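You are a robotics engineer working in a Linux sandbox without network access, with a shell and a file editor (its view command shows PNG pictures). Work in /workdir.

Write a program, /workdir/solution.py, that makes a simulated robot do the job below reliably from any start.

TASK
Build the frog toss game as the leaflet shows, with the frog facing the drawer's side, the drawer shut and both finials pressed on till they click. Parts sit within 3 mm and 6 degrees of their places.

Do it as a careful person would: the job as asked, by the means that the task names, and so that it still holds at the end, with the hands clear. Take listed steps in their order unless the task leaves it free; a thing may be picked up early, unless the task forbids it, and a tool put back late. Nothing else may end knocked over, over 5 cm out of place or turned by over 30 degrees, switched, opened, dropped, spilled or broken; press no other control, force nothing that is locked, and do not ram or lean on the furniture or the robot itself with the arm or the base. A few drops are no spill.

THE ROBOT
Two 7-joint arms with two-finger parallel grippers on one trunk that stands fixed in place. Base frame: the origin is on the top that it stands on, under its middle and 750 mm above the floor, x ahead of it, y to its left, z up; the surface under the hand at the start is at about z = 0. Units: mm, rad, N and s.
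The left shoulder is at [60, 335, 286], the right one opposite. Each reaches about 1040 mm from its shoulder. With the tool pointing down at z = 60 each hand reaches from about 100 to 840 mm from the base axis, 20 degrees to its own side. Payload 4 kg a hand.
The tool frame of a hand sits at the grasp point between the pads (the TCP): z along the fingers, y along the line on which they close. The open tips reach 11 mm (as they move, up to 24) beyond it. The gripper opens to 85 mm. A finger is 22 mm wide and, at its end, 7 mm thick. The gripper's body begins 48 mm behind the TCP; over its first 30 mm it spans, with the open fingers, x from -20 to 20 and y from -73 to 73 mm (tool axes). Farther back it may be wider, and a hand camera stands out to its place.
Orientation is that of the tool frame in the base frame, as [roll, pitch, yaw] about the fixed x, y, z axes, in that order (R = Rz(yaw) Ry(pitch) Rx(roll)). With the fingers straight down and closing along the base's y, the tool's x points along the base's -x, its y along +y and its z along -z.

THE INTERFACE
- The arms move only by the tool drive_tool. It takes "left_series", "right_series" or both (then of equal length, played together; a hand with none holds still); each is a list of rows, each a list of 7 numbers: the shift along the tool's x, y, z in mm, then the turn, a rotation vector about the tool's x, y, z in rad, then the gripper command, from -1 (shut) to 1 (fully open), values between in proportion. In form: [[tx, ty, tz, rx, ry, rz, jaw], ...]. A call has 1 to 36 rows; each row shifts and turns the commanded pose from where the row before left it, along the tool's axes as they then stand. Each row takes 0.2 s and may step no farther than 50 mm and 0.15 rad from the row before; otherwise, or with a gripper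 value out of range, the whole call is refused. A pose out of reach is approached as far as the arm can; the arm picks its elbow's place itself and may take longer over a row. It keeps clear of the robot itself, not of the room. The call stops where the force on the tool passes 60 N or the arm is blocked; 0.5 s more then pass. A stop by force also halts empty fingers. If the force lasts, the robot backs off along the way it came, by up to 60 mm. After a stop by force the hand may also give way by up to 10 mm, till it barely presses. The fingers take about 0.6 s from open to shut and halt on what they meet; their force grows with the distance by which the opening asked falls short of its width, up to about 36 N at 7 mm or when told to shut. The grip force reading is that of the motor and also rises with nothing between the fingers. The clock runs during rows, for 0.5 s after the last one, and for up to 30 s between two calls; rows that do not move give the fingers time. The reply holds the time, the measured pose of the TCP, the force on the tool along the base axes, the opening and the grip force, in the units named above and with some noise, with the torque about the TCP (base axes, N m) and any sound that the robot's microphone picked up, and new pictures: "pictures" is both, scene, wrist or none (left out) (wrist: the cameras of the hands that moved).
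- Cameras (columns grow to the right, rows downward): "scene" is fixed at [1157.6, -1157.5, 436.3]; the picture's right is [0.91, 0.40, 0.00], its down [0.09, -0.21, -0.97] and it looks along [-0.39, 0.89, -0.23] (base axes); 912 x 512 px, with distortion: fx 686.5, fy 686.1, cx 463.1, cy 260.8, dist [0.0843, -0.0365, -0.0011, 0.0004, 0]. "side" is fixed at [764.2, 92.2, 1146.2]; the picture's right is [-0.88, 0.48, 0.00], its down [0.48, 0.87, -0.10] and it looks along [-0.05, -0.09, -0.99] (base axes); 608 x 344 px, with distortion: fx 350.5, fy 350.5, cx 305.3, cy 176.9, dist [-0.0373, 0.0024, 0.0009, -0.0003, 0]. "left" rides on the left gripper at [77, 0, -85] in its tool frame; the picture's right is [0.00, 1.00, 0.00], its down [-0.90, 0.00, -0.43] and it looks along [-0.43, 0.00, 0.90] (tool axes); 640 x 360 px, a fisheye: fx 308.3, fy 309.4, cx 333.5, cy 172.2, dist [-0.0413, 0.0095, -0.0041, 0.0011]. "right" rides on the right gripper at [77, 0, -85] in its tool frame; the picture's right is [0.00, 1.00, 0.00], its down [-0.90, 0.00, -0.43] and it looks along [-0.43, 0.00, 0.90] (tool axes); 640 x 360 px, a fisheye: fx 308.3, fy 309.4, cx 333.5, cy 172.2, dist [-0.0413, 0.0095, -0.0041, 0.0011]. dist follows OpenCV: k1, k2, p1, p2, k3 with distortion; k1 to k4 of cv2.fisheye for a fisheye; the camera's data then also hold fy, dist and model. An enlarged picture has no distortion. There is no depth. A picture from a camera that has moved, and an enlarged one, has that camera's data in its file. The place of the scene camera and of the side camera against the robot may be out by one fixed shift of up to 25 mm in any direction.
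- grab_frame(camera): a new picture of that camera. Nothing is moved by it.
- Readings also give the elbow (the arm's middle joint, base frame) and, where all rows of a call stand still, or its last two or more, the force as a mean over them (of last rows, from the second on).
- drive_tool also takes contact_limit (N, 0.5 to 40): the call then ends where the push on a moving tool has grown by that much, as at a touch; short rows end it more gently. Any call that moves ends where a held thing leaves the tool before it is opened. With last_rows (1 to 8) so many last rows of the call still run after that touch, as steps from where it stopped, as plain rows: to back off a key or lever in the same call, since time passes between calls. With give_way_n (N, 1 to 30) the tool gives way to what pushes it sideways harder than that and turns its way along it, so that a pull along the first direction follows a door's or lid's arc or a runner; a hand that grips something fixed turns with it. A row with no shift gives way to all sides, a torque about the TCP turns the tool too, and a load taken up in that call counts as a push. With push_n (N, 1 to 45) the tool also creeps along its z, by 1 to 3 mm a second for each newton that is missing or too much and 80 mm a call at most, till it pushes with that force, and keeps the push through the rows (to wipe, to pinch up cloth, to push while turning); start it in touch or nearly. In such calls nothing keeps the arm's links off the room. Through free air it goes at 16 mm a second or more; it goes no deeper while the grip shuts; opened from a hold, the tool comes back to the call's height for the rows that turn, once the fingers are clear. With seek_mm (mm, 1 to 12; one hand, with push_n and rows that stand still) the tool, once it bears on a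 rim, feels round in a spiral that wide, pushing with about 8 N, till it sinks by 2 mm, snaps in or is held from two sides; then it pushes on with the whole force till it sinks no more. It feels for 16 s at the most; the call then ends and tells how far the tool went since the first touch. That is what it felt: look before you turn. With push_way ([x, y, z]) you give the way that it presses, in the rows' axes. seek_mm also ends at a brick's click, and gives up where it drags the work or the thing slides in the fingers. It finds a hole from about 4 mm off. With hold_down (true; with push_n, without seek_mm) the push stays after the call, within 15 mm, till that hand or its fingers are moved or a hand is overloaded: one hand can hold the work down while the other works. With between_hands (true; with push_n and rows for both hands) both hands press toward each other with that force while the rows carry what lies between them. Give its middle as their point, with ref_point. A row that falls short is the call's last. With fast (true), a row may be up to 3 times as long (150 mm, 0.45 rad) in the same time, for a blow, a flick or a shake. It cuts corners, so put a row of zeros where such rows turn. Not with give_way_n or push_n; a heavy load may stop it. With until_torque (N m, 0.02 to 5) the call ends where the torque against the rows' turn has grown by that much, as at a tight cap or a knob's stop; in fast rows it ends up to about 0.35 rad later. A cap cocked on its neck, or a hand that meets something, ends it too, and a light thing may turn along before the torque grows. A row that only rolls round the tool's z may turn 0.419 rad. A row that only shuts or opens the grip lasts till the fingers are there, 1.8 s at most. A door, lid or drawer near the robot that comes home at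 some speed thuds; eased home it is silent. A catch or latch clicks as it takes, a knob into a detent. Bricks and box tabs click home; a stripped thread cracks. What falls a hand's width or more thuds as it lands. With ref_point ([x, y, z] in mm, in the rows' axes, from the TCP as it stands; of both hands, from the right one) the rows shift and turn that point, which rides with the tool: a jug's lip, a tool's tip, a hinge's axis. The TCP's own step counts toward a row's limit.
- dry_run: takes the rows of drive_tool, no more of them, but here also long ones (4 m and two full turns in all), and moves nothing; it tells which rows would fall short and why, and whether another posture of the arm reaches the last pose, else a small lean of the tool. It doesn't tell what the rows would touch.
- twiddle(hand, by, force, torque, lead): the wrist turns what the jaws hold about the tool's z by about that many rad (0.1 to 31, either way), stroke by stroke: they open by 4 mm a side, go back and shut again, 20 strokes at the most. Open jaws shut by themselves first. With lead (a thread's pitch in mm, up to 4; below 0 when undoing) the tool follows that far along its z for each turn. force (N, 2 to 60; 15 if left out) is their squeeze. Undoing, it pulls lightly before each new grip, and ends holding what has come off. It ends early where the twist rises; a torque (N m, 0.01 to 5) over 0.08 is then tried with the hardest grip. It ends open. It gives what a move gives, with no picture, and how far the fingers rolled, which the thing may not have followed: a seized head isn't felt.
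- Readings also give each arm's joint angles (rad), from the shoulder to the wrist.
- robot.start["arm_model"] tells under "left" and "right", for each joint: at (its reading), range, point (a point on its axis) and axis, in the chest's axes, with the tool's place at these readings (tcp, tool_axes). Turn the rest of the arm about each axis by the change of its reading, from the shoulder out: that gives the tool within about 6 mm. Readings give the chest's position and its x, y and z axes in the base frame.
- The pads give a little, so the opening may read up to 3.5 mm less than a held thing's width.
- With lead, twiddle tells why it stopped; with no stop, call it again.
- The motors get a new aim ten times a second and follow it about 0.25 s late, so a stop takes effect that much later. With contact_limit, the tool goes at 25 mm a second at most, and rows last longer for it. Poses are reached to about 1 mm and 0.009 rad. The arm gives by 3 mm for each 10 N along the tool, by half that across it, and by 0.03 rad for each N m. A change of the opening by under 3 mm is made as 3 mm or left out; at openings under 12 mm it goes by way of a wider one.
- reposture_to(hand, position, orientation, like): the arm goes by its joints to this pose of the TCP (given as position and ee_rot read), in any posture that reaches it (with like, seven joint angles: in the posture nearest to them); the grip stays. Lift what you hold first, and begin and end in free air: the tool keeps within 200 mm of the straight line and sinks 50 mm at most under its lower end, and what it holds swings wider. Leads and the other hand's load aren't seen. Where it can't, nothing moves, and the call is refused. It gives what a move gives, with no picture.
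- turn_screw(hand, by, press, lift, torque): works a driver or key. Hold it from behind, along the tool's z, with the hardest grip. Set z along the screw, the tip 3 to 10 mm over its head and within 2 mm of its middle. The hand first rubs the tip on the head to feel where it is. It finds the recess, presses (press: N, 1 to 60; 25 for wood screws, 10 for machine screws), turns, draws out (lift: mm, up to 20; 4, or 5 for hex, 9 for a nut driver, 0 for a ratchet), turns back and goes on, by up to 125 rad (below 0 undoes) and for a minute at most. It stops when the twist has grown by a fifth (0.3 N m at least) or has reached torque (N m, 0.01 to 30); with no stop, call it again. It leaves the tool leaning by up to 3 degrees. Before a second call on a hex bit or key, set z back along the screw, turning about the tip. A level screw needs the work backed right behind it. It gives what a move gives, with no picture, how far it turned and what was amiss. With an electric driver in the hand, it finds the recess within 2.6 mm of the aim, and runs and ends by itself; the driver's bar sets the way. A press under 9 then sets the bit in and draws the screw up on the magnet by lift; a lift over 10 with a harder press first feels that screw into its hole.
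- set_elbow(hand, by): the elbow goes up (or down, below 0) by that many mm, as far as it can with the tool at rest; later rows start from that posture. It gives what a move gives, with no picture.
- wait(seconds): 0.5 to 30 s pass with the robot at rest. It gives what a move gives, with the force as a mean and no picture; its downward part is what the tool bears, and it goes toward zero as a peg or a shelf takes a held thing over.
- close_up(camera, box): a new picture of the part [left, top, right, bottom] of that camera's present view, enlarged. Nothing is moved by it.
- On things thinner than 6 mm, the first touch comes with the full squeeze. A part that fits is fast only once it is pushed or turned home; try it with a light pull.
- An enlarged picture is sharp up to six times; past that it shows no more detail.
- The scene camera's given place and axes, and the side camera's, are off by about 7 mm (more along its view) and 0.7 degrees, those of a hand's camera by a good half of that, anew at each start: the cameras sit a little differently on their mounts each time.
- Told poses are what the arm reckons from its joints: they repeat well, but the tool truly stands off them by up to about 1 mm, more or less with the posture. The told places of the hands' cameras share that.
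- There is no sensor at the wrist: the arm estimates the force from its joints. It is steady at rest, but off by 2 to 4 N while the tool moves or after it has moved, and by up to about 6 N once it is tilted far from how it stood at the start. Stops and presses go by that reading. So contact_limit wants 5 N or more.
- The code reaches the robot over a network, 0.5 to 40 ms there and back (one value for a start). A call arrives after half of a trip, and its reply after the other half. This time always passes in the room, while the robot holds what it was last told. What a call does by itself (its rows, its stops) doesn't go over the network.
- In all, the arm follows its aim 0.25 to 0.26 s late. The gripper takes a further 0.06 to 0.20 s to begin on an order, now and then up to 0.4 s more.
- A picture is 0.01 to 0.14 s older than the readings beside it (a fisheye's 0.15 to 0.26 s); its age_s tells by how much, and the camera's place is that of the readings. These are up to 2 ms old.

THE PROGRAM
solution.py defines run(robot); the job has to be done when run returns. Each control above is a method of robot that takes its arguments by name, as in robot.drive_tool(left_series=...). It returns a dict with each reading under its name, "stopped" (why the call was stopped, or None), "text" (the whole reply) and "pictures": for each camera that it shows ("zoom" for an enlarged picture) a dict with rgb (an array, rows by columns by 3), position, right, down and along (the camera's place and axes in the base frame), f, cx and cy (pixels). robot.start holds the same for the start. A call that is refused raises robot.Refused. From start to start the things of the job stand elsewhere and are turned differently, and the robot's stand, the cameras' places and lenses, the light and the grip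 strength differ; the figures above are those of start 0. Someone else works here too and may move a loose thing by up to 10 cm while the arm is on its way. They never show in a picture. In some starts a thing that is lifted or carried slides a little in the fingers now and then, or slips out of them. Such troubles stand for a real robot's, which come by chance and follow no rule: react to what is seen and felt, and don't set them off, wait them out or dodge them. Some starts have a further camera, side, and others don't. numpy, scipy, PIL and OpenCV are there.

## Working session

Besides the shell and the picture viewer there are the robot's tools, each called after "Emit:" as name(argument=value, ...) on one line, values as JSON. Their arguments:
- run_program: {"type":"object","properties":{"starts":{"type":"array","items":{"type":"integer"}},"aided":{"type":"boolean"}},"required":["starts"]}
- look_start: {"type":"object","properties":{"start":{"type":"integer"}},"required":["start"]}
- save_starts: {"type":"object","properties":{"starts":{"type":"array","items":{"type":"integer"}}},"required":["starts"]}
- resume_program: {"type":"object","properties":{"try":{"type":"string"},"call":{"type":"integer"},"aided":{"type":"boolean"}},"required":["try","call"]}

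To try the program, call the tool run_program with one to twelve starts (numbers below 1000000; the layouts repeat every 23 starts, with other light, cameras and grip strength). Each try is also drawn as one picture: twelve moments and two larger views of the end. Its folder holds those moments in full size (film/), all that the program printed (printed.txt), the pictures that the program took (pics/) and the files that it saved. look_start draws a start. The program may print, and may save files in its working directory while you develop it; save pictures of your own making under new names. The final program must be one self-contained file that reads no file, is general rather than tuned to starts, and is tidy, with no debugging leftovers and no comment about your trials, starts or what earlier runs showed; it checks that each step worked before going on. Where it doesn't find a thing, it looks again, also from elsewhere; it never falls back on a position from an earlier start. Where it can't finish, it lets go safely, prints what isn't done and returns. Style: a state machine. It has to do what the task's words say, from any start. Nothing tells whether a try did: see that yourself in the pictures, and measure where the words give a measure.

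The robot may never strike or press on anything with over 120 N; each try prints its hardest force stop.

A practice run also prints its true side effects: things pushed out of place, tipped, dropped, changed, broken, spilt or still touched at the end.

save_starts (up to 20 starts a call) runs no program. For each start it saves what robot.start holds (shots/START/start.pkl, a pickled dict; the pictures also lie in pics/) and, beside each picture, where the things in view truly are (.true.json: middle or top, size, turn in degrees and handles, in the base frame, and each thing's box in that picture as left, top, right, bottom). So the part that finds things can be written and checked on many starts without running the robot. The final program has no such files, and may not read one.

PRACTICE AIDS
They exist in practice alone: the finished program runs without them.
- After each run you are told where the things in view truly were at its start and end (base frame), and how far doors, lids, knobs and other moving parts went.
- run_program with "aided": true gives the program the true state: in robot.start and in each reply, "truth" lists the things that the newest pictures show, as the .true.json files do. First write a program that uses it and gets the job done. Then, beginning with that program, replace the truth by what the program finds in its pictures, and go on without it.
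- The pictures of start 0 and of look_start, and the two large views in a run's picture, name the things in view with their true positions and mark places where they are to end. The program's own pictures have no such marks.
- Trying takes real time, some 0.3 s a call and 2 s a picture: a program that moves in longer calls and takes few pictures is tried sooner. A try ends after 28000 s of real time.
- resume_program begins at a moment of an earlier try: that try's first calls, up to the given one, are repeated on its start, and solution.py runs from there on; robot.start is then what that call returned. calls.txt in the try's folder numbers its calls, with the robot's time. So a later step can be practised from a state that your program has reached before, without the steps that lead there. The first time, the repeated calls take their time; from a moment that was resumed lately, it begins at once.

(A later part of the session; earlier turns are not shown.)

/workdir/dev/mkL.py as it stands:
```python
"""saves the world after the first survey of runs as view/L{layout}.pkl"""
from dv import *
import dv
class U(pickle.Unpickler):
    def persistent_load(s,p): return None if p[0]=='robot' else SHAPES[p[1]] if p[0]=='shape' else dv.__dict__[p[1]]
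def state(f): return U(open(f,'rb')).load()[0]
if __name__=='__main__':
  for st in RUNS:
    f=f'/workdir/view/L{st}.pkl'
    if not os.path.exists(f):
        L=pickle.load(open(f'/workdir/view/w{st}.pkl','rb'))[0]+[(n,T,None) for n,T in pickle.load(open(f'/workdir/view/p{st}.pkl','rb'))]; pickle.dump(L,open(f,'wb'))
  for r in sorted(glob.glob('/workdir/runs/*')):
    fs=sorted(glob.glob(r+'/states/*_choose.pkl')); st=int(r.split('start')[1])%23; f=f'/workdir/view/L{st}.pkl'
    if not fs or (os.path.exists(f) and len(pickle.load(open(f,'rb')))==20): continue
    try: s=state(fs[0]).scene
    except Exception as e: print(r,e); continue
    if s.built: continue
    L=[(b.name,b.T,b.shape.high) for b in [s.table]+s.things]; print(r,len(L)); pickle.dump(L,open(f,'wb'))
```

```bash
cd /workdir && ls && wc -l src/*.py && cat dev/build.sh && cat dev/par.sh && cat dev/all.sh && cat dev/t35.py
```

```text
__pycache__
alltruth.txt
dev
pics
runs
shots
solution.py
src
start0
view
    13 src/00_head.py
   212 src/10_geometry.py
   200 src/20_shapes.py
   261 src/30_vision.py
   350 src/35_finding.py
   293 src/40_robot.py
   147 src/50_space.py
   413 src/60_grasps.py
   336 src/70_scene.py
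   645 src/80_builder.py
  2870 total
#!/bin/bash
# build.sh [extra dev files]: src + hooks -> solution.py
cd /workdir; cat src/*.py "$@" > solution.py; python3 -m py_compile solution.py
#!/bin/bash
# par.sh script args...: two at a time
cd /workdir/dev; s=$1; shift; printf '%s\n' "$@" | OMP_NUM_THREADS=1 OPENBLAS_NUM_THREADS=1 xargs -P2 -I{} sh -c "timeout ${T:-250} python3 $s {} 2>&1 | tail -${N:-3}" | cut -c1-${W:-330}
#!/bin/bash
cd /workdir/dev; printf '%s\n' "$@" | OMP_NUM_THREADS=1 OPENBLAS_NUM_THREADS=1 xargs -P2 -I{} sh -c 'timeout ${T:-150} python3 why.py {} 2>&1 | tail -4 || true; ' | cut -c1-${W:-420}
"""offline: random flat landings of boards. t35.py RUN:KIND:SEED"""
from t33 import *
from scipy.optimize import linprog
from plot import *
def rest(part,others):
    sh=part.shape; up=1 if part.T[2,1]>0 else -1
    pts=lattice(sh.low*[1,0,1],sh.high*[1,0,1]+[1,1,1],4.0).reshape(-1,3); pts=pts[sh.clearance(pts)<0.5]; c=pts.mean(0)
    for _ in range(6):
        P=apply(part.T,pts-[0,3*up,0]); eye=np.r_[part.middle[:2],1e5]; rays=unit(P-eye); h=(eye+rays*cast(eye,rays,others)[0][:,None])[:,2]; h=np.where(np.isfinite(h)&(h>-30),h,-300)
        m=apply(part.T,c-[0,3*up,0]); A=np.c_[np.ones(len(P)),P[:,:2]-m[:2]]
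        r=linprog([1,0,0],A_ub=-A,b_ub=-h,bounds=[(None,None),(-1.5,1.5),(-1.5,1.5)]).x
        n=unit(np.array([-r[1],-r[2],1.])); R=aligning(part.T[:3,1]*up,n)
        part.T=shift(m[0],m[1],r[0])@R@shift(*-m)@part.T
    return angle(n,EZ)<50 and gaps(spread(part.T,cover(sh.solids,4,0)),others,2,table=False).min()>-2.5 and part.middle[2]>0
def look(s,part,g=()):
    if KINDS[part.name][0]==WHITE and W.b.state=='free_part':
        T=part.T
        if not rest(part,[x for x in s.scenery if x is not part]): part.T=T
    return bool(s.look_round(part.middle,100,3,(),part))
Scene.look_again=look
def setup(spec):
    run,kind,seed=spec.split(':'); name={'b':'back board','r':'front rail','f':'side fence'}[kind]; rng=np.random.default_rng(int(seed)+hash(kind)%1)
    real=dv.__dict__['Arm']; dv.__dict__['Arm']=FA; b=None
    for f in sorted(glob.glob(f'/workdir/runs/{run}*/states/*_choose.pkl'))[::-1]:
        x=state(f)
        if x.step and x.step.name==name and len(x.candidates())==1 and not x.step.setbacks: b=x; break
    dv.__dict__['Arm']=real; b=fakeify(b); s=b.scene; q=b.candidates()[0]; others=[x for x in s.scenery if x is not q]
    a,g,h=q.middle,apply(b.goal(b.step),q.shape.middle),heading(q.T); h2=heading(b.goal(b.step))
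    for _ in range(200):
        u=rng.uniform(0.1,1); side=rng.choice([-1,1]); deg=h+u*((h2-h+180)%360-180)+rng.normal()*20
        q.T=shift(*(a+u*(g-a)+rng.normal(size=3)*20)[:2],150)@turn(EZ,deg)@turn(EX,90*side)@shift(z=rng.uniform(-20,40))
        if rest(q,others): break
    b.last_seen=q.middle
    return b,q
if __name__=='__main__':
    spec=sys.argv[1]; b,q=setup(spec); s=b.scene; T0=q.T.copy()
    im=render(s.obstacles+[s.table],q.middle,q.middle+np.array((120,0.01,620.)),300,0.38); cv2.putText(im,spec[4:],(4,16),0,0.5,(0,0,255),1)
    tag=f'{spec[4:]} z{q.middle[2]:.0f} tilt {min(angle(q.T[:3,1],EZ),angle(q.T[:3,1],-EZ)):.0f}'
    os.makedirs('/workdir/view/fail',exist_ok=True); f=f'/workdir/view/fail/{spec.replace(":","_")}.png'
    if not go_on(b,tag): cv2.imwrite(f,im)
    elif os.path.exists(f): os.remove(f)
```

```bash
cd /workdir; cat dev/rs.py; cat dev/t33.py; cat dev/specs1.txt
```

```text
"""rs.py RUN:CALL ... renders the loose part of the current step in the choose state at or before the call"""
from mkL import *
from plot import *
def st(spec):
    r,n=spec.split(':'); fs=[f for f in sorted(glob.glob(f'/workdir/runs/{r}*/states/*_choose.pkl')) if int(os.path.basename(f)[:4])<=int(n)]
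    return state(fs[-1])
if __name__=='__main__':
    ims=[]
    for spec in sys.argv[1:]:
        b=st(spec); s=b.scene; C=b.candidates(); P=min(C,key=lambda p:np.linalg.norm(p.middle-b.last_seen)) if C else None
        c=P.middle if P else b.last_seen
        print(spec,b.step.name,P and (P.middle.round(),'y-axis',P.T[:3,1],'z-axis',P.T[:3,2]),[(l.colour,l.middle.round()) for l in s.lumps])
        out=unit((c-s.cabinet.middle)*[1,1,0]+[0.1,0,0])
        im=np.vstack([render(s.obstacles+[s.table],c,c+e,300,0.38) for e in (np.array((-1,0.01,520.)),turn(EZ,50)[:3,:3]@out*400+[0,0,260])])
        cv2.putText(im,spec,(4,16),0,0.5,(0,0,0),2); ims.append(im)
    while len(ims)%4: ims.append(0*ims[0])
    cv2.imwrite('/workdir/view/a.png',np.vstack([np.hstack(ims[i:i+4]) for i in range(0,len(ims),4)]))
"""offline from a real state: t33.py RUN:CALL[:f] ... (f = flip the board)"""
import sys; sys.path.insert(0,'/workdir/dev')
from why import *
import rs,contextlib
def go_on(b,tag):
    W.b=b; W.rows=W.dry=W.pics=0; W.notes=[]; W.states=[]; LOG.clear(); t0=time.time(); step=b.step
    step.setbacks=6; b.barred=[]; b.plan=None
    def choose():
        return None if step.done else Builder.choose(b)
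    b.choose=choose; b.survey=lambda:(W.notes.append('survey'),b.choose)[1]
    buf=io.StringIO()
    with contextlib.redirect_stdout(sys.stdout if VERB else buf): b.run()
    seq=[s[0] for s in W.states if s[0] in('free_part','hold_up','put_down','carry','put_back','give_up')]
    slow=[f'{s[0]} {n[2]-s[2]:.0f}s' for s,n in zip(W.states,W.states[1:]) if n[2]-s[2]>20]
    print('==',tag,step.name,'DONE' if step.done else 'FAILED',seq,f'cpu {time.time()-t0:.0f}',slow,' | '.join(f'{k} x{v}' for k,v in collections.Counter(buf.getvalue().strip().split('\n')+W.notes).items() if k and not k.startswith(('Not done','survey','raise')))[:300],flush=True)
    for l in LOG:
        if l.startswith('EXCEPTION'): print(l[-600:]); break
    return step.done
def fakeify(b):
    arms=[]
    for a in b.scene.arms:
        f=FArm(None,a.name,a.side); f.T=f.aim=a.aim; f.upd(); arms.append(f)
    b.scene.arms=arms; b.scene.lumps=[]; b.robot=b.scene.robot=Rob()
    for s in b.steps: s.doubted=False
    return b
class FA: pass
def load_state(spec):
    real=dv.__dict__['Arm']; dv.__dict__['Arm']=FA
    b=rs.st(spec); dv.__dict__['Arm']=real
    return fakeify(b)
if __name__=='__main__':
  for spec in sys.argv[1:]:
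    p=spec.split(':'); b=load_state(':'.join(p[:2]))
    if len(p)>2:
        q=b.candidates()[0]; q.T=lookalikes(q.name,q.T)[1]
    if p[1]=='1182': 
        f=[x for x in b.scene.loose if x.name=='side fence']; H=b.scene.in_holders('side fence')
        for x,h in zip(f,H): x.T=h.T
    go_on(b,spec)
026_start11:r:1 026_start11:f:1 026_start12:r:2 026_start12:f:2 026_start22:r:3 026_start22:f:3 026_start21:r:4 026_start21:f:4 026_start28:r:5 026_start28:f:5 026_start1:r:6 026_start1:f:6 026_start4:r:7 026_start4:f:7 026_start16:r:8 026_start16:f:8 027_start46:r:9 027_start46:f:9 027_start25:r:10 027_start25:f:10 027_start26:r:11 027_start26:f:11 027_start29:r:12 027_start29:f:12
```

```bash
cd /workdir && sed -i 's/x=state(f)/x=rs.state(f)/; s#runs/{run}\*/states#runs/{run}/states#' dev/t35.py && dev/build.sh dev/hook.py && ls view/L*.pkl | wc -l && time T=280 dev/all.sh 1 15 7 12
```

```text
22
== 15: cab [431. -53.],15 -> [431. -53.],15 rows 1232 dry 42 cpu 10 rests [] nowatch 0 []
      drawer: 'cabinet' x11 | Not done: drawer, frog, wheel, bridge, bridge, tall post, tall post, short post, short post, back board, front rail, side fence, side fence, finial, finial x1
== 1: cab [457. -10.],148 -> [457. -10.],148 rows 865 dry 32 cpu 12 rests [] nowatch 0 []
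      drawer: 'cabinet' x11 | Not done: drawer, frog, wheel, bridge, bridge, tall post, tall post, short post, short post, back board, front rail, side fence, side fence, finial, finial x1 | raise x1
== 12: cab [422.  62.],2 -> [422.  62.],2 rows 1126 dry 39 cpu 7 rests [] nowatch 0 []
      drawer: 'cabinet' x11 | Not done: drawer, frog, wheel, bridge, bridge, tall post, tall post, short post, short post, back board, front rail, side fence, side fence, finial, finial x1
== 7: cab [538.  14.],-22 -> [538.  14.],-22 rows 938 dry 32 cpu 11 rests [] nowatch 0 []
      drawer: 'cabinet' x11 | Not done: drawer, frog, wheel, bridge, bridge, tall post, tall post, short post, short post, back board, front rail, side fence, side fence, finial, finial x1
real	0m22.367s
user	0m36.827s
sys	0m4.133s
```

```bash
cd /workdir && cat src/80_builder.py
```

```text
# --------------------------------------------------------------------------------------
# The state machine. Each state does one thing, checks it, and gives the next state.
# --------------------------------------------------------------------------------------

MOST_SETBACKS = 10      # for one step of the leaflet
HOVER = 22.0            # a part is carried to this far in front of its place
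FINIAL_PUSH = 18.0      # N; under a harder push the finial would slide in the fingers
SEEN = 0.5              # a thing is where it is expected if this share of its edges is found
WELL_SEEN = 0.85        # with less, a held part may have slid in the fingers


def held_chain(name, grip, point):
    """A chain for a held part's pose in the tool's frame. Flat pads leave a flat part few ways to move."""
    degrees = {"frog": 8, "finial": (8, 8, 0.01), "wheel": (15, 4, 3)}.get(name)
    if degrees:
        return [Joint(grip @ shift(*point), 3, degrees), shift(*-point)]
    return loose(grip, apply(grip, point), (3, 0.8, 3), (0.7, 5, 0.7))


def slips(arm, pinch):
    """The ways in which the held part may have slid and swung about the pinched point, in the tool's frame."""
    down, axis = unit(-arm.T[2, :3] * [1, 0, 1]), arm.grip[:3, 0] if arm.load.name == "wheel" else EY
    return [shift(*(pinch + mm * down)) @ turn(axis, degrees) @ shift(*-pinch)
            for mm in (0, 7, 14, 21, 28, -7) for degrees in (0, -9, 9, -18, 18, -28, 28, -40, 40)]


class Builder:

    def __init__(self, robot):
        self.robot, self.scene, self.steps = robot, Scene(robot), leaflet_steps()
        self.plan = self.origin = self.hold = self.last_seen = None
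        self.barred, self.cabinet_way, self.cabinet_moves = [], None, 0

    def run(self):
        state = self.survey
        while state:
            log("STATE", state.__name__, self.step and self.step.name)  # dev
            checkpoint(self, state)  # dev
            try:
                state = state()
            except Exception as trouble:     # a setback, a refused call, or a reckoning that didn't work out
                if not isinstance(trouble, Setback): log("EXCEPTION", __import__("traceback").format_exc())  # dev
                state = self.after(trouble, self.recover)

    @property
    def step(self):
        """The first step of the leaflet that isn't done."""
        return next((step for step in self.steps if not step.done), None)

    @property
    def arm(self):
        return self.plan.arm

    def after(self, trouble, state):
        """Notes a setback; gives the state that deals with it, unless there were too many."""
        step = self.step or self.steps[-1]
        step.setbacks += 1
        print(f"{step.name}: {trouble}")
        log("SETBACK", trouble)  # dev
        return state if step.setbacks <= MOST_SETBACKS else self.give_up

    def seat(self, step):
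        """The step's place, as it is in the base frame now."""
        return (step.base.part if step.base else self.scene.cabinet).T @ step.place

    def way(self, step):
        return self.scene.cabinet.T[:3, :3] @ step.way

    def goal(self, step):
        """Where the hand is to leave the step's part."""
        return self.seat(step) @ shift(0, -DRAWER_LEFT_OUT, 1.5) if step.name == "drawer" else self.seat(step)

    def seated(self, part):
        """The pose that the part has if it sits in the step's place."""
        if part.name in ("drawer", "wheel"):
            return part.T
        return min((self.seat(self.step) @ symmetry for symmetry in KINDS[part.name][2]), key=lambda T: apart(T, part.T)[1])

    def candidates(self):
        """The loose parts for this step. One that lies on the cabinet has to go first."""
        parts = [part for part in self.scene.loose if part.name == self.step.name]
        return [part for part in parts if within(self.scene.cabinet, part.middle, -10)] or parts

    def goals(self):
        """All the poses in which the part fits the step's place, and the vector to where it comes from."""
        step = self.step
        return [self.goal(step) @ symmetry for symmetry in step.turns], -self.way(step) * (step.stroke + HOVER)

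    def choose_symmetry(self):
        """Of the turns in which the held part fits its place, takes the one that keeps the hand as it was planned."""
        step, plan = self.step, self.plan
        plan.symmetry = min(step.turns, key=lambda S: apart(self.goal(step) @ S @ inv(self.arm.grip), plan.target @ plan.tool)[1])

    def tool_before_entry(self, gap, lift=0.0):
        """The tool's pose with the held part lined up, this far from entering its place."""
        step = self.step
        part = moved(self.goal(step) @ self.plan.symmetry, lift * EZ - self.way(step) * (step.stroke + gap))
        return part @ inv(self.arm.grip)

    # ---- finding and planning ----

    def survey(self):
        if self.plan and self.arm.load:
            return self.put_back
        self.scene.survey()
        return self.choose

    def choose(self):
        """Decides what is to be done next."""
        step = self.step
        if any(arm.load for arm in self.scene.arms):
            return self.check_grip
        if not step:
            return self.inspect
        if step.part:
            return self.shut_drawer if step.name == "drawer" else self.press_finial
        if not self.candidates():
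            return self.search
        for part in self.candidates():
            if step.takes(part, self.goal(step)):
                self.scene.build_in(part, self.seated(part))
                return self.accept(part)
        return self.make_room if step.name == "drawer" else self.plan_step

    def search(self):
        """Looks for a missing part: where it was last seen, then all over the table."""
        scene, name = self.scene, self.step.name
        spots = [] if self.last_seen is None else [self.last_seen]
        spots += [None] + [body.middle for body in [scene.cabinet] + scene.fixtures[:2]]
        for spot in spots:
            scene.survey() if spot is None else scene.search(spot)
            if scene.missing(name) <= 0 or (spot is None and self.candidates()):
                return self.choose
        self.step.setbacks += 3
        return self.after("it wasn't found", self.choose)

    def make_room(self):
        """Sees to it that the cabinet stands where the drawer can go in and the hands can work."""
        scene, cabinet = self.scene, self.scene.cabinet
        others = [body for body in scene.obstacles if body is not cabinet]
        for place, in_the_way in cabinet_places(cabinet, scene.table, others, 12 + 25 * self.cabinet_moves)[::3]:
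            log("place", show(place), [b.name for b in in_the_way])  # dev
            if in_the_way:
                lane = Body(Shape([box(150, (-300, 115), (0, 50), UNKNOWN)], 1e3), place)
                self.plan = self.plan_rest(in_the_way[0], also=[lane])
            elif apart(place, cabinet.T)[0] < 0.5 and apart(place, cabinet.T)[1] < 0.5:
                return self.plan_step
            else:
                self.plan, self.cabinet_way = cabinet_plan(scene.arms, cabinet, place, others, self.barred) or (None, None)
            if self.plan:
                return self.approach
        return self.plan_step

    def plan_rest(self, part, goals=(), came_from=None, also=()):
        """A plan to put a part down on a free spot, the better to take it to a goal from there."""
        scene = self.scene
        spots = free_spots(scene.table, [b for b in scene.obstacles if b is not part] + list(also), [part.middle, scene.cabinet.middle], 3)
        return rest_plan(scene.arms, part, spots, scene.obstacles, self.barred, goals, came_from)

    def plan_step(self):
        """Chooses the part, the hand and the grasp. A part that can't go to its place at once is put down
        another way first, or handed over."""
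        scene, (goals, came_from) = self.scene, self.goals()
        parts = self.candidates()
        self.plan = best_plan(scene.arms, parts, [(goal, 0) for goal in goals], scene.obstacles, came_from, True, self.barred)
        for part in parts if not self.plan or self.plan.cost > 11 else ():
            if part.name in RESTS:
                detour = self.plan_rest(part, goals[::len(goals) // 8 + 1], came_from)
                if detour and (not self.plan or detour.cost < self.plan.cost + 2 * self.plan.final):
                    self.plan = detour
            elif KINDS[part.name][0] == WHITE:
                self.plan = self.plan or lifting_plan(scene.arms, part, goals, scene.obstacles, came_from, self.barred)
        return self.approach if self.plan else self.after("no grasp was found", self.free_part)

    def free_part(self):
        """Gives the fingers room at a part: it is slid away from what is beside it, or a loose neighbour is put elsewhere."""
        scene, part = self.scene, self.candidates()[0]
        touch = drag_plan(scene.arms, part, scene.obstacles, scene.table)
        if touch:
            arm, (first, *_, last) = self.shut_fingers_at(touch)
            arm.creep(moved(first, -12 * EZ), 2.0, 5)
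            arm.straight(moved(arm.aim, -2 * EZ))
            arm.creep(moved(arm.aim, (last - first)[:3, 3]), 4.0, 15)
            log("dragged", (last - first)[:3, 3], (arm.T - last)[:3, 3], arm.force)  # dev
            arm.straight(moved(arm.aim, STANDOFF * EZ), rest=2)
            arm.resettle()
            before, part.T = part.T, moved(part.T, (last - first)[:3, 3])
            if not scene.look_again(part, [before]):
                scene.search(part.middle)
            return self.choose
        neighbours = [body for body in scene.loose if body is not part and body.name in RESTS]
        distances = {body: gaps(spheres_at(apply(part.T, part.shape.marks)), [body], 90, table=False).min() for body in neighbours}
        for body in sorted(neighbours, key=distances.get):
            self.plan = self.plan_rest(body) if distances[body] < 70 else None
            if self.plan:
                return self.approach
        return self.survey

    # ---- taking a part ----

    def approach(self):
        """Takes the open hand in front of the part, and looks whether it is still there."""
        scene, plan, arm, part = self.scene, self.plan, self.arm, self.plan.part
        arm.opening, self.last_seen = plan.opening, part.middle
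        self.barred.append((arm.side, part.T @ plan.tool))     # should it fail, another grasp comes first
        scene.go(arm, part.T @ plan.tool @ shift(z=-STANDOFF))
        view = scene.view(arm, apply(part.T, plan.point), min(2 * part.shape.radius + 60, 200))
        others = [body for body in scene.scenery if body is not part]
        spreads = ((3, 3, 0.1), (0.02, 0.02, 2)) if part is scene.cabinet else ((3, 3, 0.8), (1.5, 1.5, 4))
        found, share = settle([view], part.name, spins(part), spreads, others, (4, 2, 1))
        log("standoff", part.name, round(share, 2), found.middle - part.middle, round(apart(found.T, part.T)[1], 1))  # dev
        snap("standoff", [view], [found], others)  # dev
        mm, degrees = apart(respun([view], found, others), part.T)
        if share < SEEN or degrees > 70:
            return self.after(f"the {part.name} isn't where it was", self.look_again)
        part.T = found.T
        if mm > 8 or degrees > 12:
            self.barred.pop()
            return self.after(f"the {part.name} lies otherwise than expected", self.choose)
        return self.grasp

    def look_again(self):
        if self.plan.part is self.scene.cabinet:
            return self.survey
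        seat = self.goal(self.step) @ self.plan.symmetry
        near_seat = self.plan.final and np.linalg.norm(seat[:3, 3] - self.plan.part.T[:3, 3]) < 30
        if not self.scene.look_again(self.plan.part, [seat] * int(near_seat)):
            self.scene.search(self.last_seen)
        return self.choose

    def grasp(self):
        if not self.take(self.plan):
            return self.after(f"the fingers missed the {self.plan.part.name}", self.look_again)
        self.origin = self.plan.part.T
        return self.shift_cabinet if self.plan.part is self.scene.cabinet else self.lift

    def take(self, plan):
        """Brings the open fingers round the part and shuts them. If they hold it, this is the plan from now on."""
        arm, part, tool = plan.arm, plan.part, plan.part.T @ plan.tool
        arm.straight(tool @ shift(z=20 - STANDOFF))
        reached = arm.creep(tool @ shift(z=-6), 4.0, 10) and arm.creep(arm.corrected(tool), 3.0, 10)
        if reached and KINDS[part.name][0] == WHITE and plan.width > BOARD:
            if not arm.creep(arm.aim @ shift(z=7), 1.0, 5):     # at a board's edges the tips feel for what it lies on
                arm.straight(arm.aim @ shift(z=finger_tip(plan.opening) - finger_tip(plan.width) - 0.8), rest=1)
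            tool = arm.T
        if reached:
            arm.shut_on(plan.width)
        log("grasp", reached, arm.width, plan.width, (inv(tool) @ arm.T)[:3, 3], arm.force)  # dev
        if not reached or not -(9 if part.name == "wheel" else 5.5) < arm.width - plan.width < 5:
            arm.let_go(plan.opening)
            return False
        arm.load, arm.grip, arm.held_width, arm.clicked = part, inv(tool) @ part.T, arm.width, False
        self.plan, self.hold = plan, held_chain(part.name, arm.grip, plan.point)
        return True

    def lift(self):
        """Lifts the part, if can be till it is clear of what it lay against."""
        arm, space = self.arm, self.scene.space(self.arm)
        poses = [moved(arm.aim, mm * EZ) for mm in (40, 65, 90, 120, 150)]
        possible = itertools.takewhile(lambda T: space.clear(T, -3), poses)
        if not arm.creep(next((T for T in possible if space.clear(T, 10)), poses[0]), 4.0, 25):
            raise Setback(f"the {arm.load.name} didn't come up: {arm.stopped}")
        return self.check_grip

    def check_grip(self):
        """Tells by the opening whether the part is still in the hand."""
        arm, plan = self.arm, self.plan
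        if arm.width < min(arm.held_width - 1.5, 4):
            return self.dropped
        if plan.failures > 1:
            return self.put_back
        return self.carry if plan.final else self.put_down if plan.part.name in RESTS else self.hold_up

    def measure_grip(self, ahead):
        """Fits the held part, and what lies up to the vector ahead of it, in the cameras of both hands."""
        scene, arm, part = self.scene, self.arm, self.arm.load
        point, size = part.middle + ahead / 2, 2 * part.shape.radius + 55 + np.linalg.norm(ahead)
        wobble = Joint(np.eye(4), 0.6, 0.08)
        views = [scene.view(arm, point, size, wobble) or scene.view(arm, wobble=wobble)]
        views += filter(None, [scene.view(scene.other(arm), point, size, Joint(np.eye(4), 1.0, 0.15))])
        chain, joint = [arm.T, wobble] + self.hold, self.hold[0]
        before, rest = joint.T, joint.rest

        def trial(slip, reaches, handicap=0.05, **options):
< truncated lines 287-363 >
... return self.regrasped(self.check_grip)

    def regrasped(self, state):
        """Counts a change of grasp; gives the next state, unless there were too many."""
        self.step.regrasps += 1
        return state if self.step.regrasps < 4 else self.after(f"the {self.plan.part.name} is hard to turn over", state)

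    # ---- putting down ----

    def shift_cabinet(self):
        """Lifts the cabinet a little, takes it to its new place and looks where it has come to stand."""
        arm, cabinet = self.arm, self.scene.cabinet
        stops = [arm.aim] + [T @ inv(arm.grip) for T in self.cabinet_way]
        legs = [Leg(A, B) for A, B in zip(stops, stops[1:])]
        if not arm.can_follow(legs):
            self.arm.let_go(self.plan.release)
            return self.after("the arm can't take the cabinet that way", self.choose)
        if not arm.follow([T for leg in legs for T in leg.steps(0.4)]):
            raise Setback(f"the cabinet didn't get to its place: {arm.stopped}")
        self.cabinet_moves += 1
        log("carried", arm.force, arm.width, (arm.T - arm.aim)[:3, 3])  # dev
        down = moved(arm.aim, (self.origin @ inv(arm.grip) - arm.aim)[2, 3] * EZ)
        arm.straight(moved(down, 10 * EZ), 0.4)
        arm.creep(down, 2.0, 30)
        log("set down", arm.force, arm.width, (arm.T - arm.aim)[:3, 3])  # dev
        cabinet.T = shift(*cabinet.T[:2, 3]) @ turn(EZ, heading(cabinet.T))
        self.arm.let_go(self.plan.release)
        views = self.scene.look_round(apply(cabinet.T, (0, 0, DECK)), 330, 2, (), cabinet, (330,), (50, 65), [arm])
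        before = cabinet.T  # dev
        self.scene.locate_cabinet(views)
        log("cabinet now", show(cabinet.T), np.array(apart(before, cabinet.T)))  # dev
        return self.choose

    def put_down(self):
        """Lowers the held part to its rest, lets go and looks how it has come to lie."""
        part = self.plan.part
        self.lower(self.plan.target)
        part.rests.append(self.plan.target[2, :3])
        return self.regrasped(self.look_again)

    def lower(self, target):
        arm = self.arm
        tool = target @ inv(arm.grip)
        self.scene.go(arm, moved(tool, (20 + SAG) * EZ))
        arm.creep(moved(tool, -0.5 * EZ), 2.5, 7)
        log("lowered", (arm.T - tool)[:3, 3], arm.force)  # dev
        self.last_seen = arm.load.middle
        self.arm.let_go(self.plan.release)

    # ---- building a part in ----

    def carry(self):
        """Takes the part over its place, and the other hand to where it can watch."""
        scene, arm = self.scene, self.arm
        self.choose_symmetry()
        hover = [self.tool_before_entry(HOVER, lift) for lift in (SAG, SAG / 2, 0)]
        scene.go(arm, next((T for T in hover if posture(arm.side, T)[2] > 0.03), hover[-1]))
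        self.watch()
        return self.line_up

    def watch(self):
        scene, arm, part, step = self.scene, self.arm, self.plan.part, self.step
        seated = self.tool_before_entry(-step.stroke)
        passing = [Body(arm.gripper.shape, T) for T in (seated, between(arm.aim, seated, 0.5), seated @ shift(z=-STANDOFF))]
        points = apply(self.tool_before_entry(6) @ arm.grip, leading_corners(part.name))
        points = np.vstack([points, points + 10 * self.way(step) + 5 * EZ, part.middle])
        hidden_by = [body for body in scene.obstacles if body is not part]
        closing, far = arm.T[:3, 1], 170 + 1.2 * part.shape.radius

        def worth(sights):
            return -14 * np.abs(np.abs(sights @ closing) - 0.72) + 8 * sights[:, 2]

        distances, above = (far, far + 60, far + 130), np.array([part.middle, part.middle + part.shape.radius * self.way(step) + 60 * EZ])
        legs = scene.find_vantage(scene.other(arm), points, hidden_by, worth, distances, (20, 30, 42), passing)
        if legs is None:
            legs = scene.find_vantage(scene.other(arm), above, hidden_by, worth, np.add(distances, 60), (35, 50, 65), passing)
        scene.travel(scene.other(arm), legs)
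        log("watch", legs and unit(points.mean(0) - (scene.other(arm).T @ arm.camera)[:3, 3]), closing)  # dev

    def line_up(self):
        """Measures the part against its place and corrects, till it is right in front of it."""
        arm, plan, part, step = self.arm, self.plan, self.plan.part, self.step
        for _ in range(5):
            shares = self.measure_entry()
            if shares[step.base.part if step.base else self.scene.cabinet] < 0.35 and not plan.cabinet_checked:
                return self.after("its place isn't seen where it was", self.find_cabinet)
            if shares[part] < 0.35:
                plan.failures += 1
                return self.after(f"the {part.name} isn't seen in the hand", self.check_grip)
            self.choose_symmetry()
            tool = self.tool_before_entry(6)
            mm, degrees = apart(tool @ arm.grip, part.T)
            log("line up", (tool @ arm.grip - part.T)[:3, 3], round(degrees, 2))  # dev
            if mm < 2.5 and degrees < 1.5:
                break
            aside = np.linalg.norm(np.cross((tool - arm.T)[:3, 3], self.way(step)))
            if not arm.creep(tool if degrees < 4 and aside < 8 else self.tool_before_entry(HOVER), 5.0, 12, rest=2):
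                return self.back_off
        return self.insert

    def on_course(self, depth):
        """Measures whether the held part has got this deep, unswerved."""
        self.measure_entry()
        mm, degrees = apart(self.tool_before_entry(-depth) @ self.arm.grip, self.plan.part.T)
        log("on course", depth, round(mm, 2), round(degrees, 2), self.arm.force)  # dev
        return mm < 3 and degrees < 2.5

    def insert(self):
        """Leads the part in. A board swings in the fingers rather than push back, so it is watched through its gates."""
        arm, part, step = self.arm, self.plan.part, self.step
        board, going = KINDS[step.name][0] == WHITE, True
        for gate in step.gates:
            if gate and not (arm.creep(self.tool_before_entry(6 - gate), 3.0, 12) and self.on_course(gate - 6)):
                return self.back_off
            arm.creep(self.tool_before_entry(2 - gate), 2.0, 12)
            log("entry", (arm.T - arm.aim)[:3, 3], arm.force)  # dev
            going = arm.creep(arm.corrected(self.tool_before_entry(-gate - min(step.stroke + 1, 10))), 1.5, 9 if board else 16)
            log("entered", (arm.T - arm.aim)[:3, 3], arm.force)  # dev
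            if board and not self.on_course(gate + 10):
                return self.back_off
        if board or (going and step.stroke > 9):
            arm.creep(self.tool_before_entry(-step.stroke - 1), 3.0, 12)
        log("inserted", (arm.T - self.tool_before_entry(-step.stroke))[:3, 3], arm.force)  # dev
        if board or (step.name == "finial" and arm.clicked):
            return self.release
        self.measure_entry()
        short = (self.goal(step) - part.T)[:3, 3] @ self.way(step)
        log("short", round(short, 2), (inv(self.goal(step) @ self.plan.symmetry) @ part.T)[:3, 3], round(misfit(part.name, part.T, self.goal(step))[1], 2))  # dev
        if short > {"drawer": 15, "finial": step.stroke - 2}.get(step.name, 2.5):
            return self.back_off
        return self.push_finial if step.name == "finial" else self.release

    def back_off(self):
        arm = self.arm
        arm.creep(moved(arm.aim, self.way(self.step) * ((self.tool_before_entry(10) - arm.T)[:3, 3] @ self.way(self.step))), 3.0, 25, rest=2)
        arm.resettle()
        self.plan.failures += 0.5
        return self.after(f"the {self.plan.part.name} didn't go in", self.check_grip)

    def push_finial(self):
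        """Pushes the finial on as hard as the fingers' hold allows."""
        self.arm.press(FINIAL_PUSH)
        log("push", self.arm.force, self.arm.T[:3, 3], self.arm.width)  # dev
        return self.release

    def release(self):
        """Lets go of the part, and looks whether it sits in its place."""
        scene, step, part = self.scene, self.step, self.plan.part
        self.arm.let_go(self.plan.release)
        self.last_seen, step.clicked = part.middle, part.name == "finial" and self.arm.clicked
        scene.build_in(part, self.seated(part))
        if self.look_at(part) > SEEN and step.takes(part, self.goal(step)) or step.clicked:
            return self.accept(part)
        scene.take_out(part)
        return self.after(f"the {part.name} doesn't sit in its place", self.look_again)

    def accept(self, part):
        step = self.step
        step.part, self.barred = part, []
        step.done = step.name != "drawer" and (step.name != "finial" or step.clicked)
        return self.choose

    def look_at(self, part):
        """Measures a built-in part from where the hands are. Gives the share of its edges found."""
        scene = self.scene
        views = [scene.view(arm, part.middle, 2 * part.shape.radius + 75, Joint(np.eye(4), 1.0, 0.15)) for arm in scene.arms]
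        views = [view for view in views if view]
        share = scene.measure(views, (4, 2, 1))[part]
        part.T = respun(views, part, scene.scenery)
        log("check", part.name, len(views), round(share, 2), (inv(self.seat(self.step)) @ part.T)[:3, 3], np.array(misfit(part.name, part.T, self.seat(self.step))))  # dev
        snap("check", views, [part, scene.cabinet], scene.scenery)  # dev
        return share

    def shut_fingers_at(self, touch):
        """Takes the shut fingers of an arm to the first of some poses."""
        if not touch:
            raise Setback("no hand can get there")
        arm, (first, *_) = touch
        arm.opening = 0
        self.scene.go(arm, first @ shift(z=-STANDOFF))
        if not arm.creep(first, 5.0, 12):
            raise Setback("something is in the fingers' way")
        return touch

    def shut_drawer(self):
        """Pushes the knob with the side of the shut fingers."""
        scene, step, drawer, way = self.scene, self.step, self.step.part, self.way(self.step)
        tools = [shift(0, -42 - abs(lean) / 6, 22) @ turn(EY, aside) @ turn(EX, lean) @ shift(z=12) @ turn(EZ, degrees) @ DOWN
                 for degrees in (-90, 90) for lean in (0, 12, 24, -12, -20) for aside in (0, -15, 15, -30, 30)]
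        pushes = [(drawer.T @ shift(y=-10) @ tool, self.seat(step) @ tool) for tool in tools]
        arm, (_, home) = self.shut_fingers_at(easiest_touch(scene.arms, drawer, pushes, scene.obstacles))
        arm.creep(moved(home, -8 * way), 4.0, 15)
        arm.creep(moved(home, 2.5 * way), 1.5, 25)
        log("shut", (arm.T - home)[:3, 3], arm.force)  # dev
        scene.built[drawer].reset(step.place @ shift(y=min((arm.T - home)[:3, 3] @ way, 0)))
        arm.straight(moved(arm.aim, -12 * way))
        arm.straight(arm.aim @ shift(z=-STANDOFF), rest=2)
        arm.resettle()
        step.done = self.look_at(drawer) > SEEN and self.drawer_gap() < 1.5
        return self.choose if step.done else self.after("the drawer isn't shut", self.choose)

    def drawer_gap(self):
        step = self.steps[0]
        return (self.seat(step) - step.part.T)[:3, 3] @ self.way(step)

    def press_finial(self):
        """Presses on the finial's top with the shut fingers till it clicks."""
        scene, step, finial = self.scene, self.step, self.step.part
        top = self.seat(step) @ shift(z=finial.shape.high[2] + finger_tip(0) + 10)
        tools = [[top @ turn(EZ, degrees) @ turn(EY, lean) @ DOWN] for degrees in range(0, 360, 30) for lean in (0, -8, 8)]
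        arm, _ = self.shut_fingers_at(easiest_touch(scene.arms, finial, tools, scene.obstacles))
        arm.clicked = False
        arm.creep(moved(arm.aim, -11 * EZ), 2.0, 8)
        for force in (30, 45):
            if not arm.clicked:
                arm.press(force)
                log("press", force, arm.force, arm.T[:3, 3] - top[:3, 3], arm.width)  # dev
        arm.straight(moved(arm.aim, STANDOFF * EZ), rest=2)
        arm.resettle()
        share = self.look_at(finial)
        step.done = arm.clicked or (step.setbacks > 0 and share > SEEN and misfit("finial", finial.T, self.seat(step))[0] < 1)
        return self.choose if step.done else self.after("the finial didn't click", self.choose)

    # ---- trouble, and the end ----

    def recover(self):
        for arm in self.scene.arms:
            if arm.T[2, 3] < 200:
                arm.creep(moved(arm.T, 40 * EZ), 5.0, 20, rest=2)
            arm.resettle()
        if self.plan and self.arm.load:
            self.plan.failures += 1
            return self.check_grip if self.plan.cabinet_checked or self.arm.width < 1 else self.find_cabinet
        return self.survey

    def put_back(self):
        """Puts the held part back where it came from, to take it another way."""
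        self.lower(self.origin)
        return self.look_again

    def give_up(self):
        """Puts what a hand holds back where it came from, or failing that, straight down."""
            if self.plan and self.arm.load:
                self.lower(self.origin)
        for arm in self.scene.arms:
                if arm.load:
                    arm.creep(moved(arm.aim, -arm.load.vertices[:, 2].min() * EZ), 3.0, 7)
                    arm.let_go(min(arm.width + 12, OPEN))
        return self.finish

    def inspect(self):
        """Looks at the finished game from several sides. A step whose part isn't seen in its place is taken up again."""
        scene, first = self.scene, self.steps[0]
        views = scene.look_round(apply(scene.cabinet.T, (0, -10, DECK + 20)), 380, 4, (), scene.cabinet, (400,), (45, 60))
        shares = scene.measure(views, (4, 2, 1))
        log("inspect", len(views), np.array(list(shares.values())), np.array(misfit("drawer", first.part.T, self.seat(first))))  # dev
        snap("inspect", views, list(scene.built), scene.scenery)  # dev
        if shares[scene.cabinet] < SEEN:
            return self.after("the cabinet isn't where it was", self.survey)
        if shares[first.part] > SEEN and self.drawer_gap() > 1.5:
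            first.done = False
            return self.after("it has come open", self.choose)
        for step in self.steps:
            if shares[step.part] < SEEN and not step.doubted:
                part, step.part, step.done, step.doubted, self.last_seen = step.part, None, False, True, step.part.middle
                scene.take_out(part)
                scene.look_again(part)
                return self.after("it isn't seen in its place", self.choose)
        return self.finish

    def finish(self):
        for arm in self.scene.arms:
                self.scene.park(arm)
        undone = [step.name for step in self.steps if not step.done]
        print("Not done: " + ", ".join(undone) if undone else "The game is built.")


def run(robot):
    robot = Spy(robot)  # dev
    Builder(robot).run()
```

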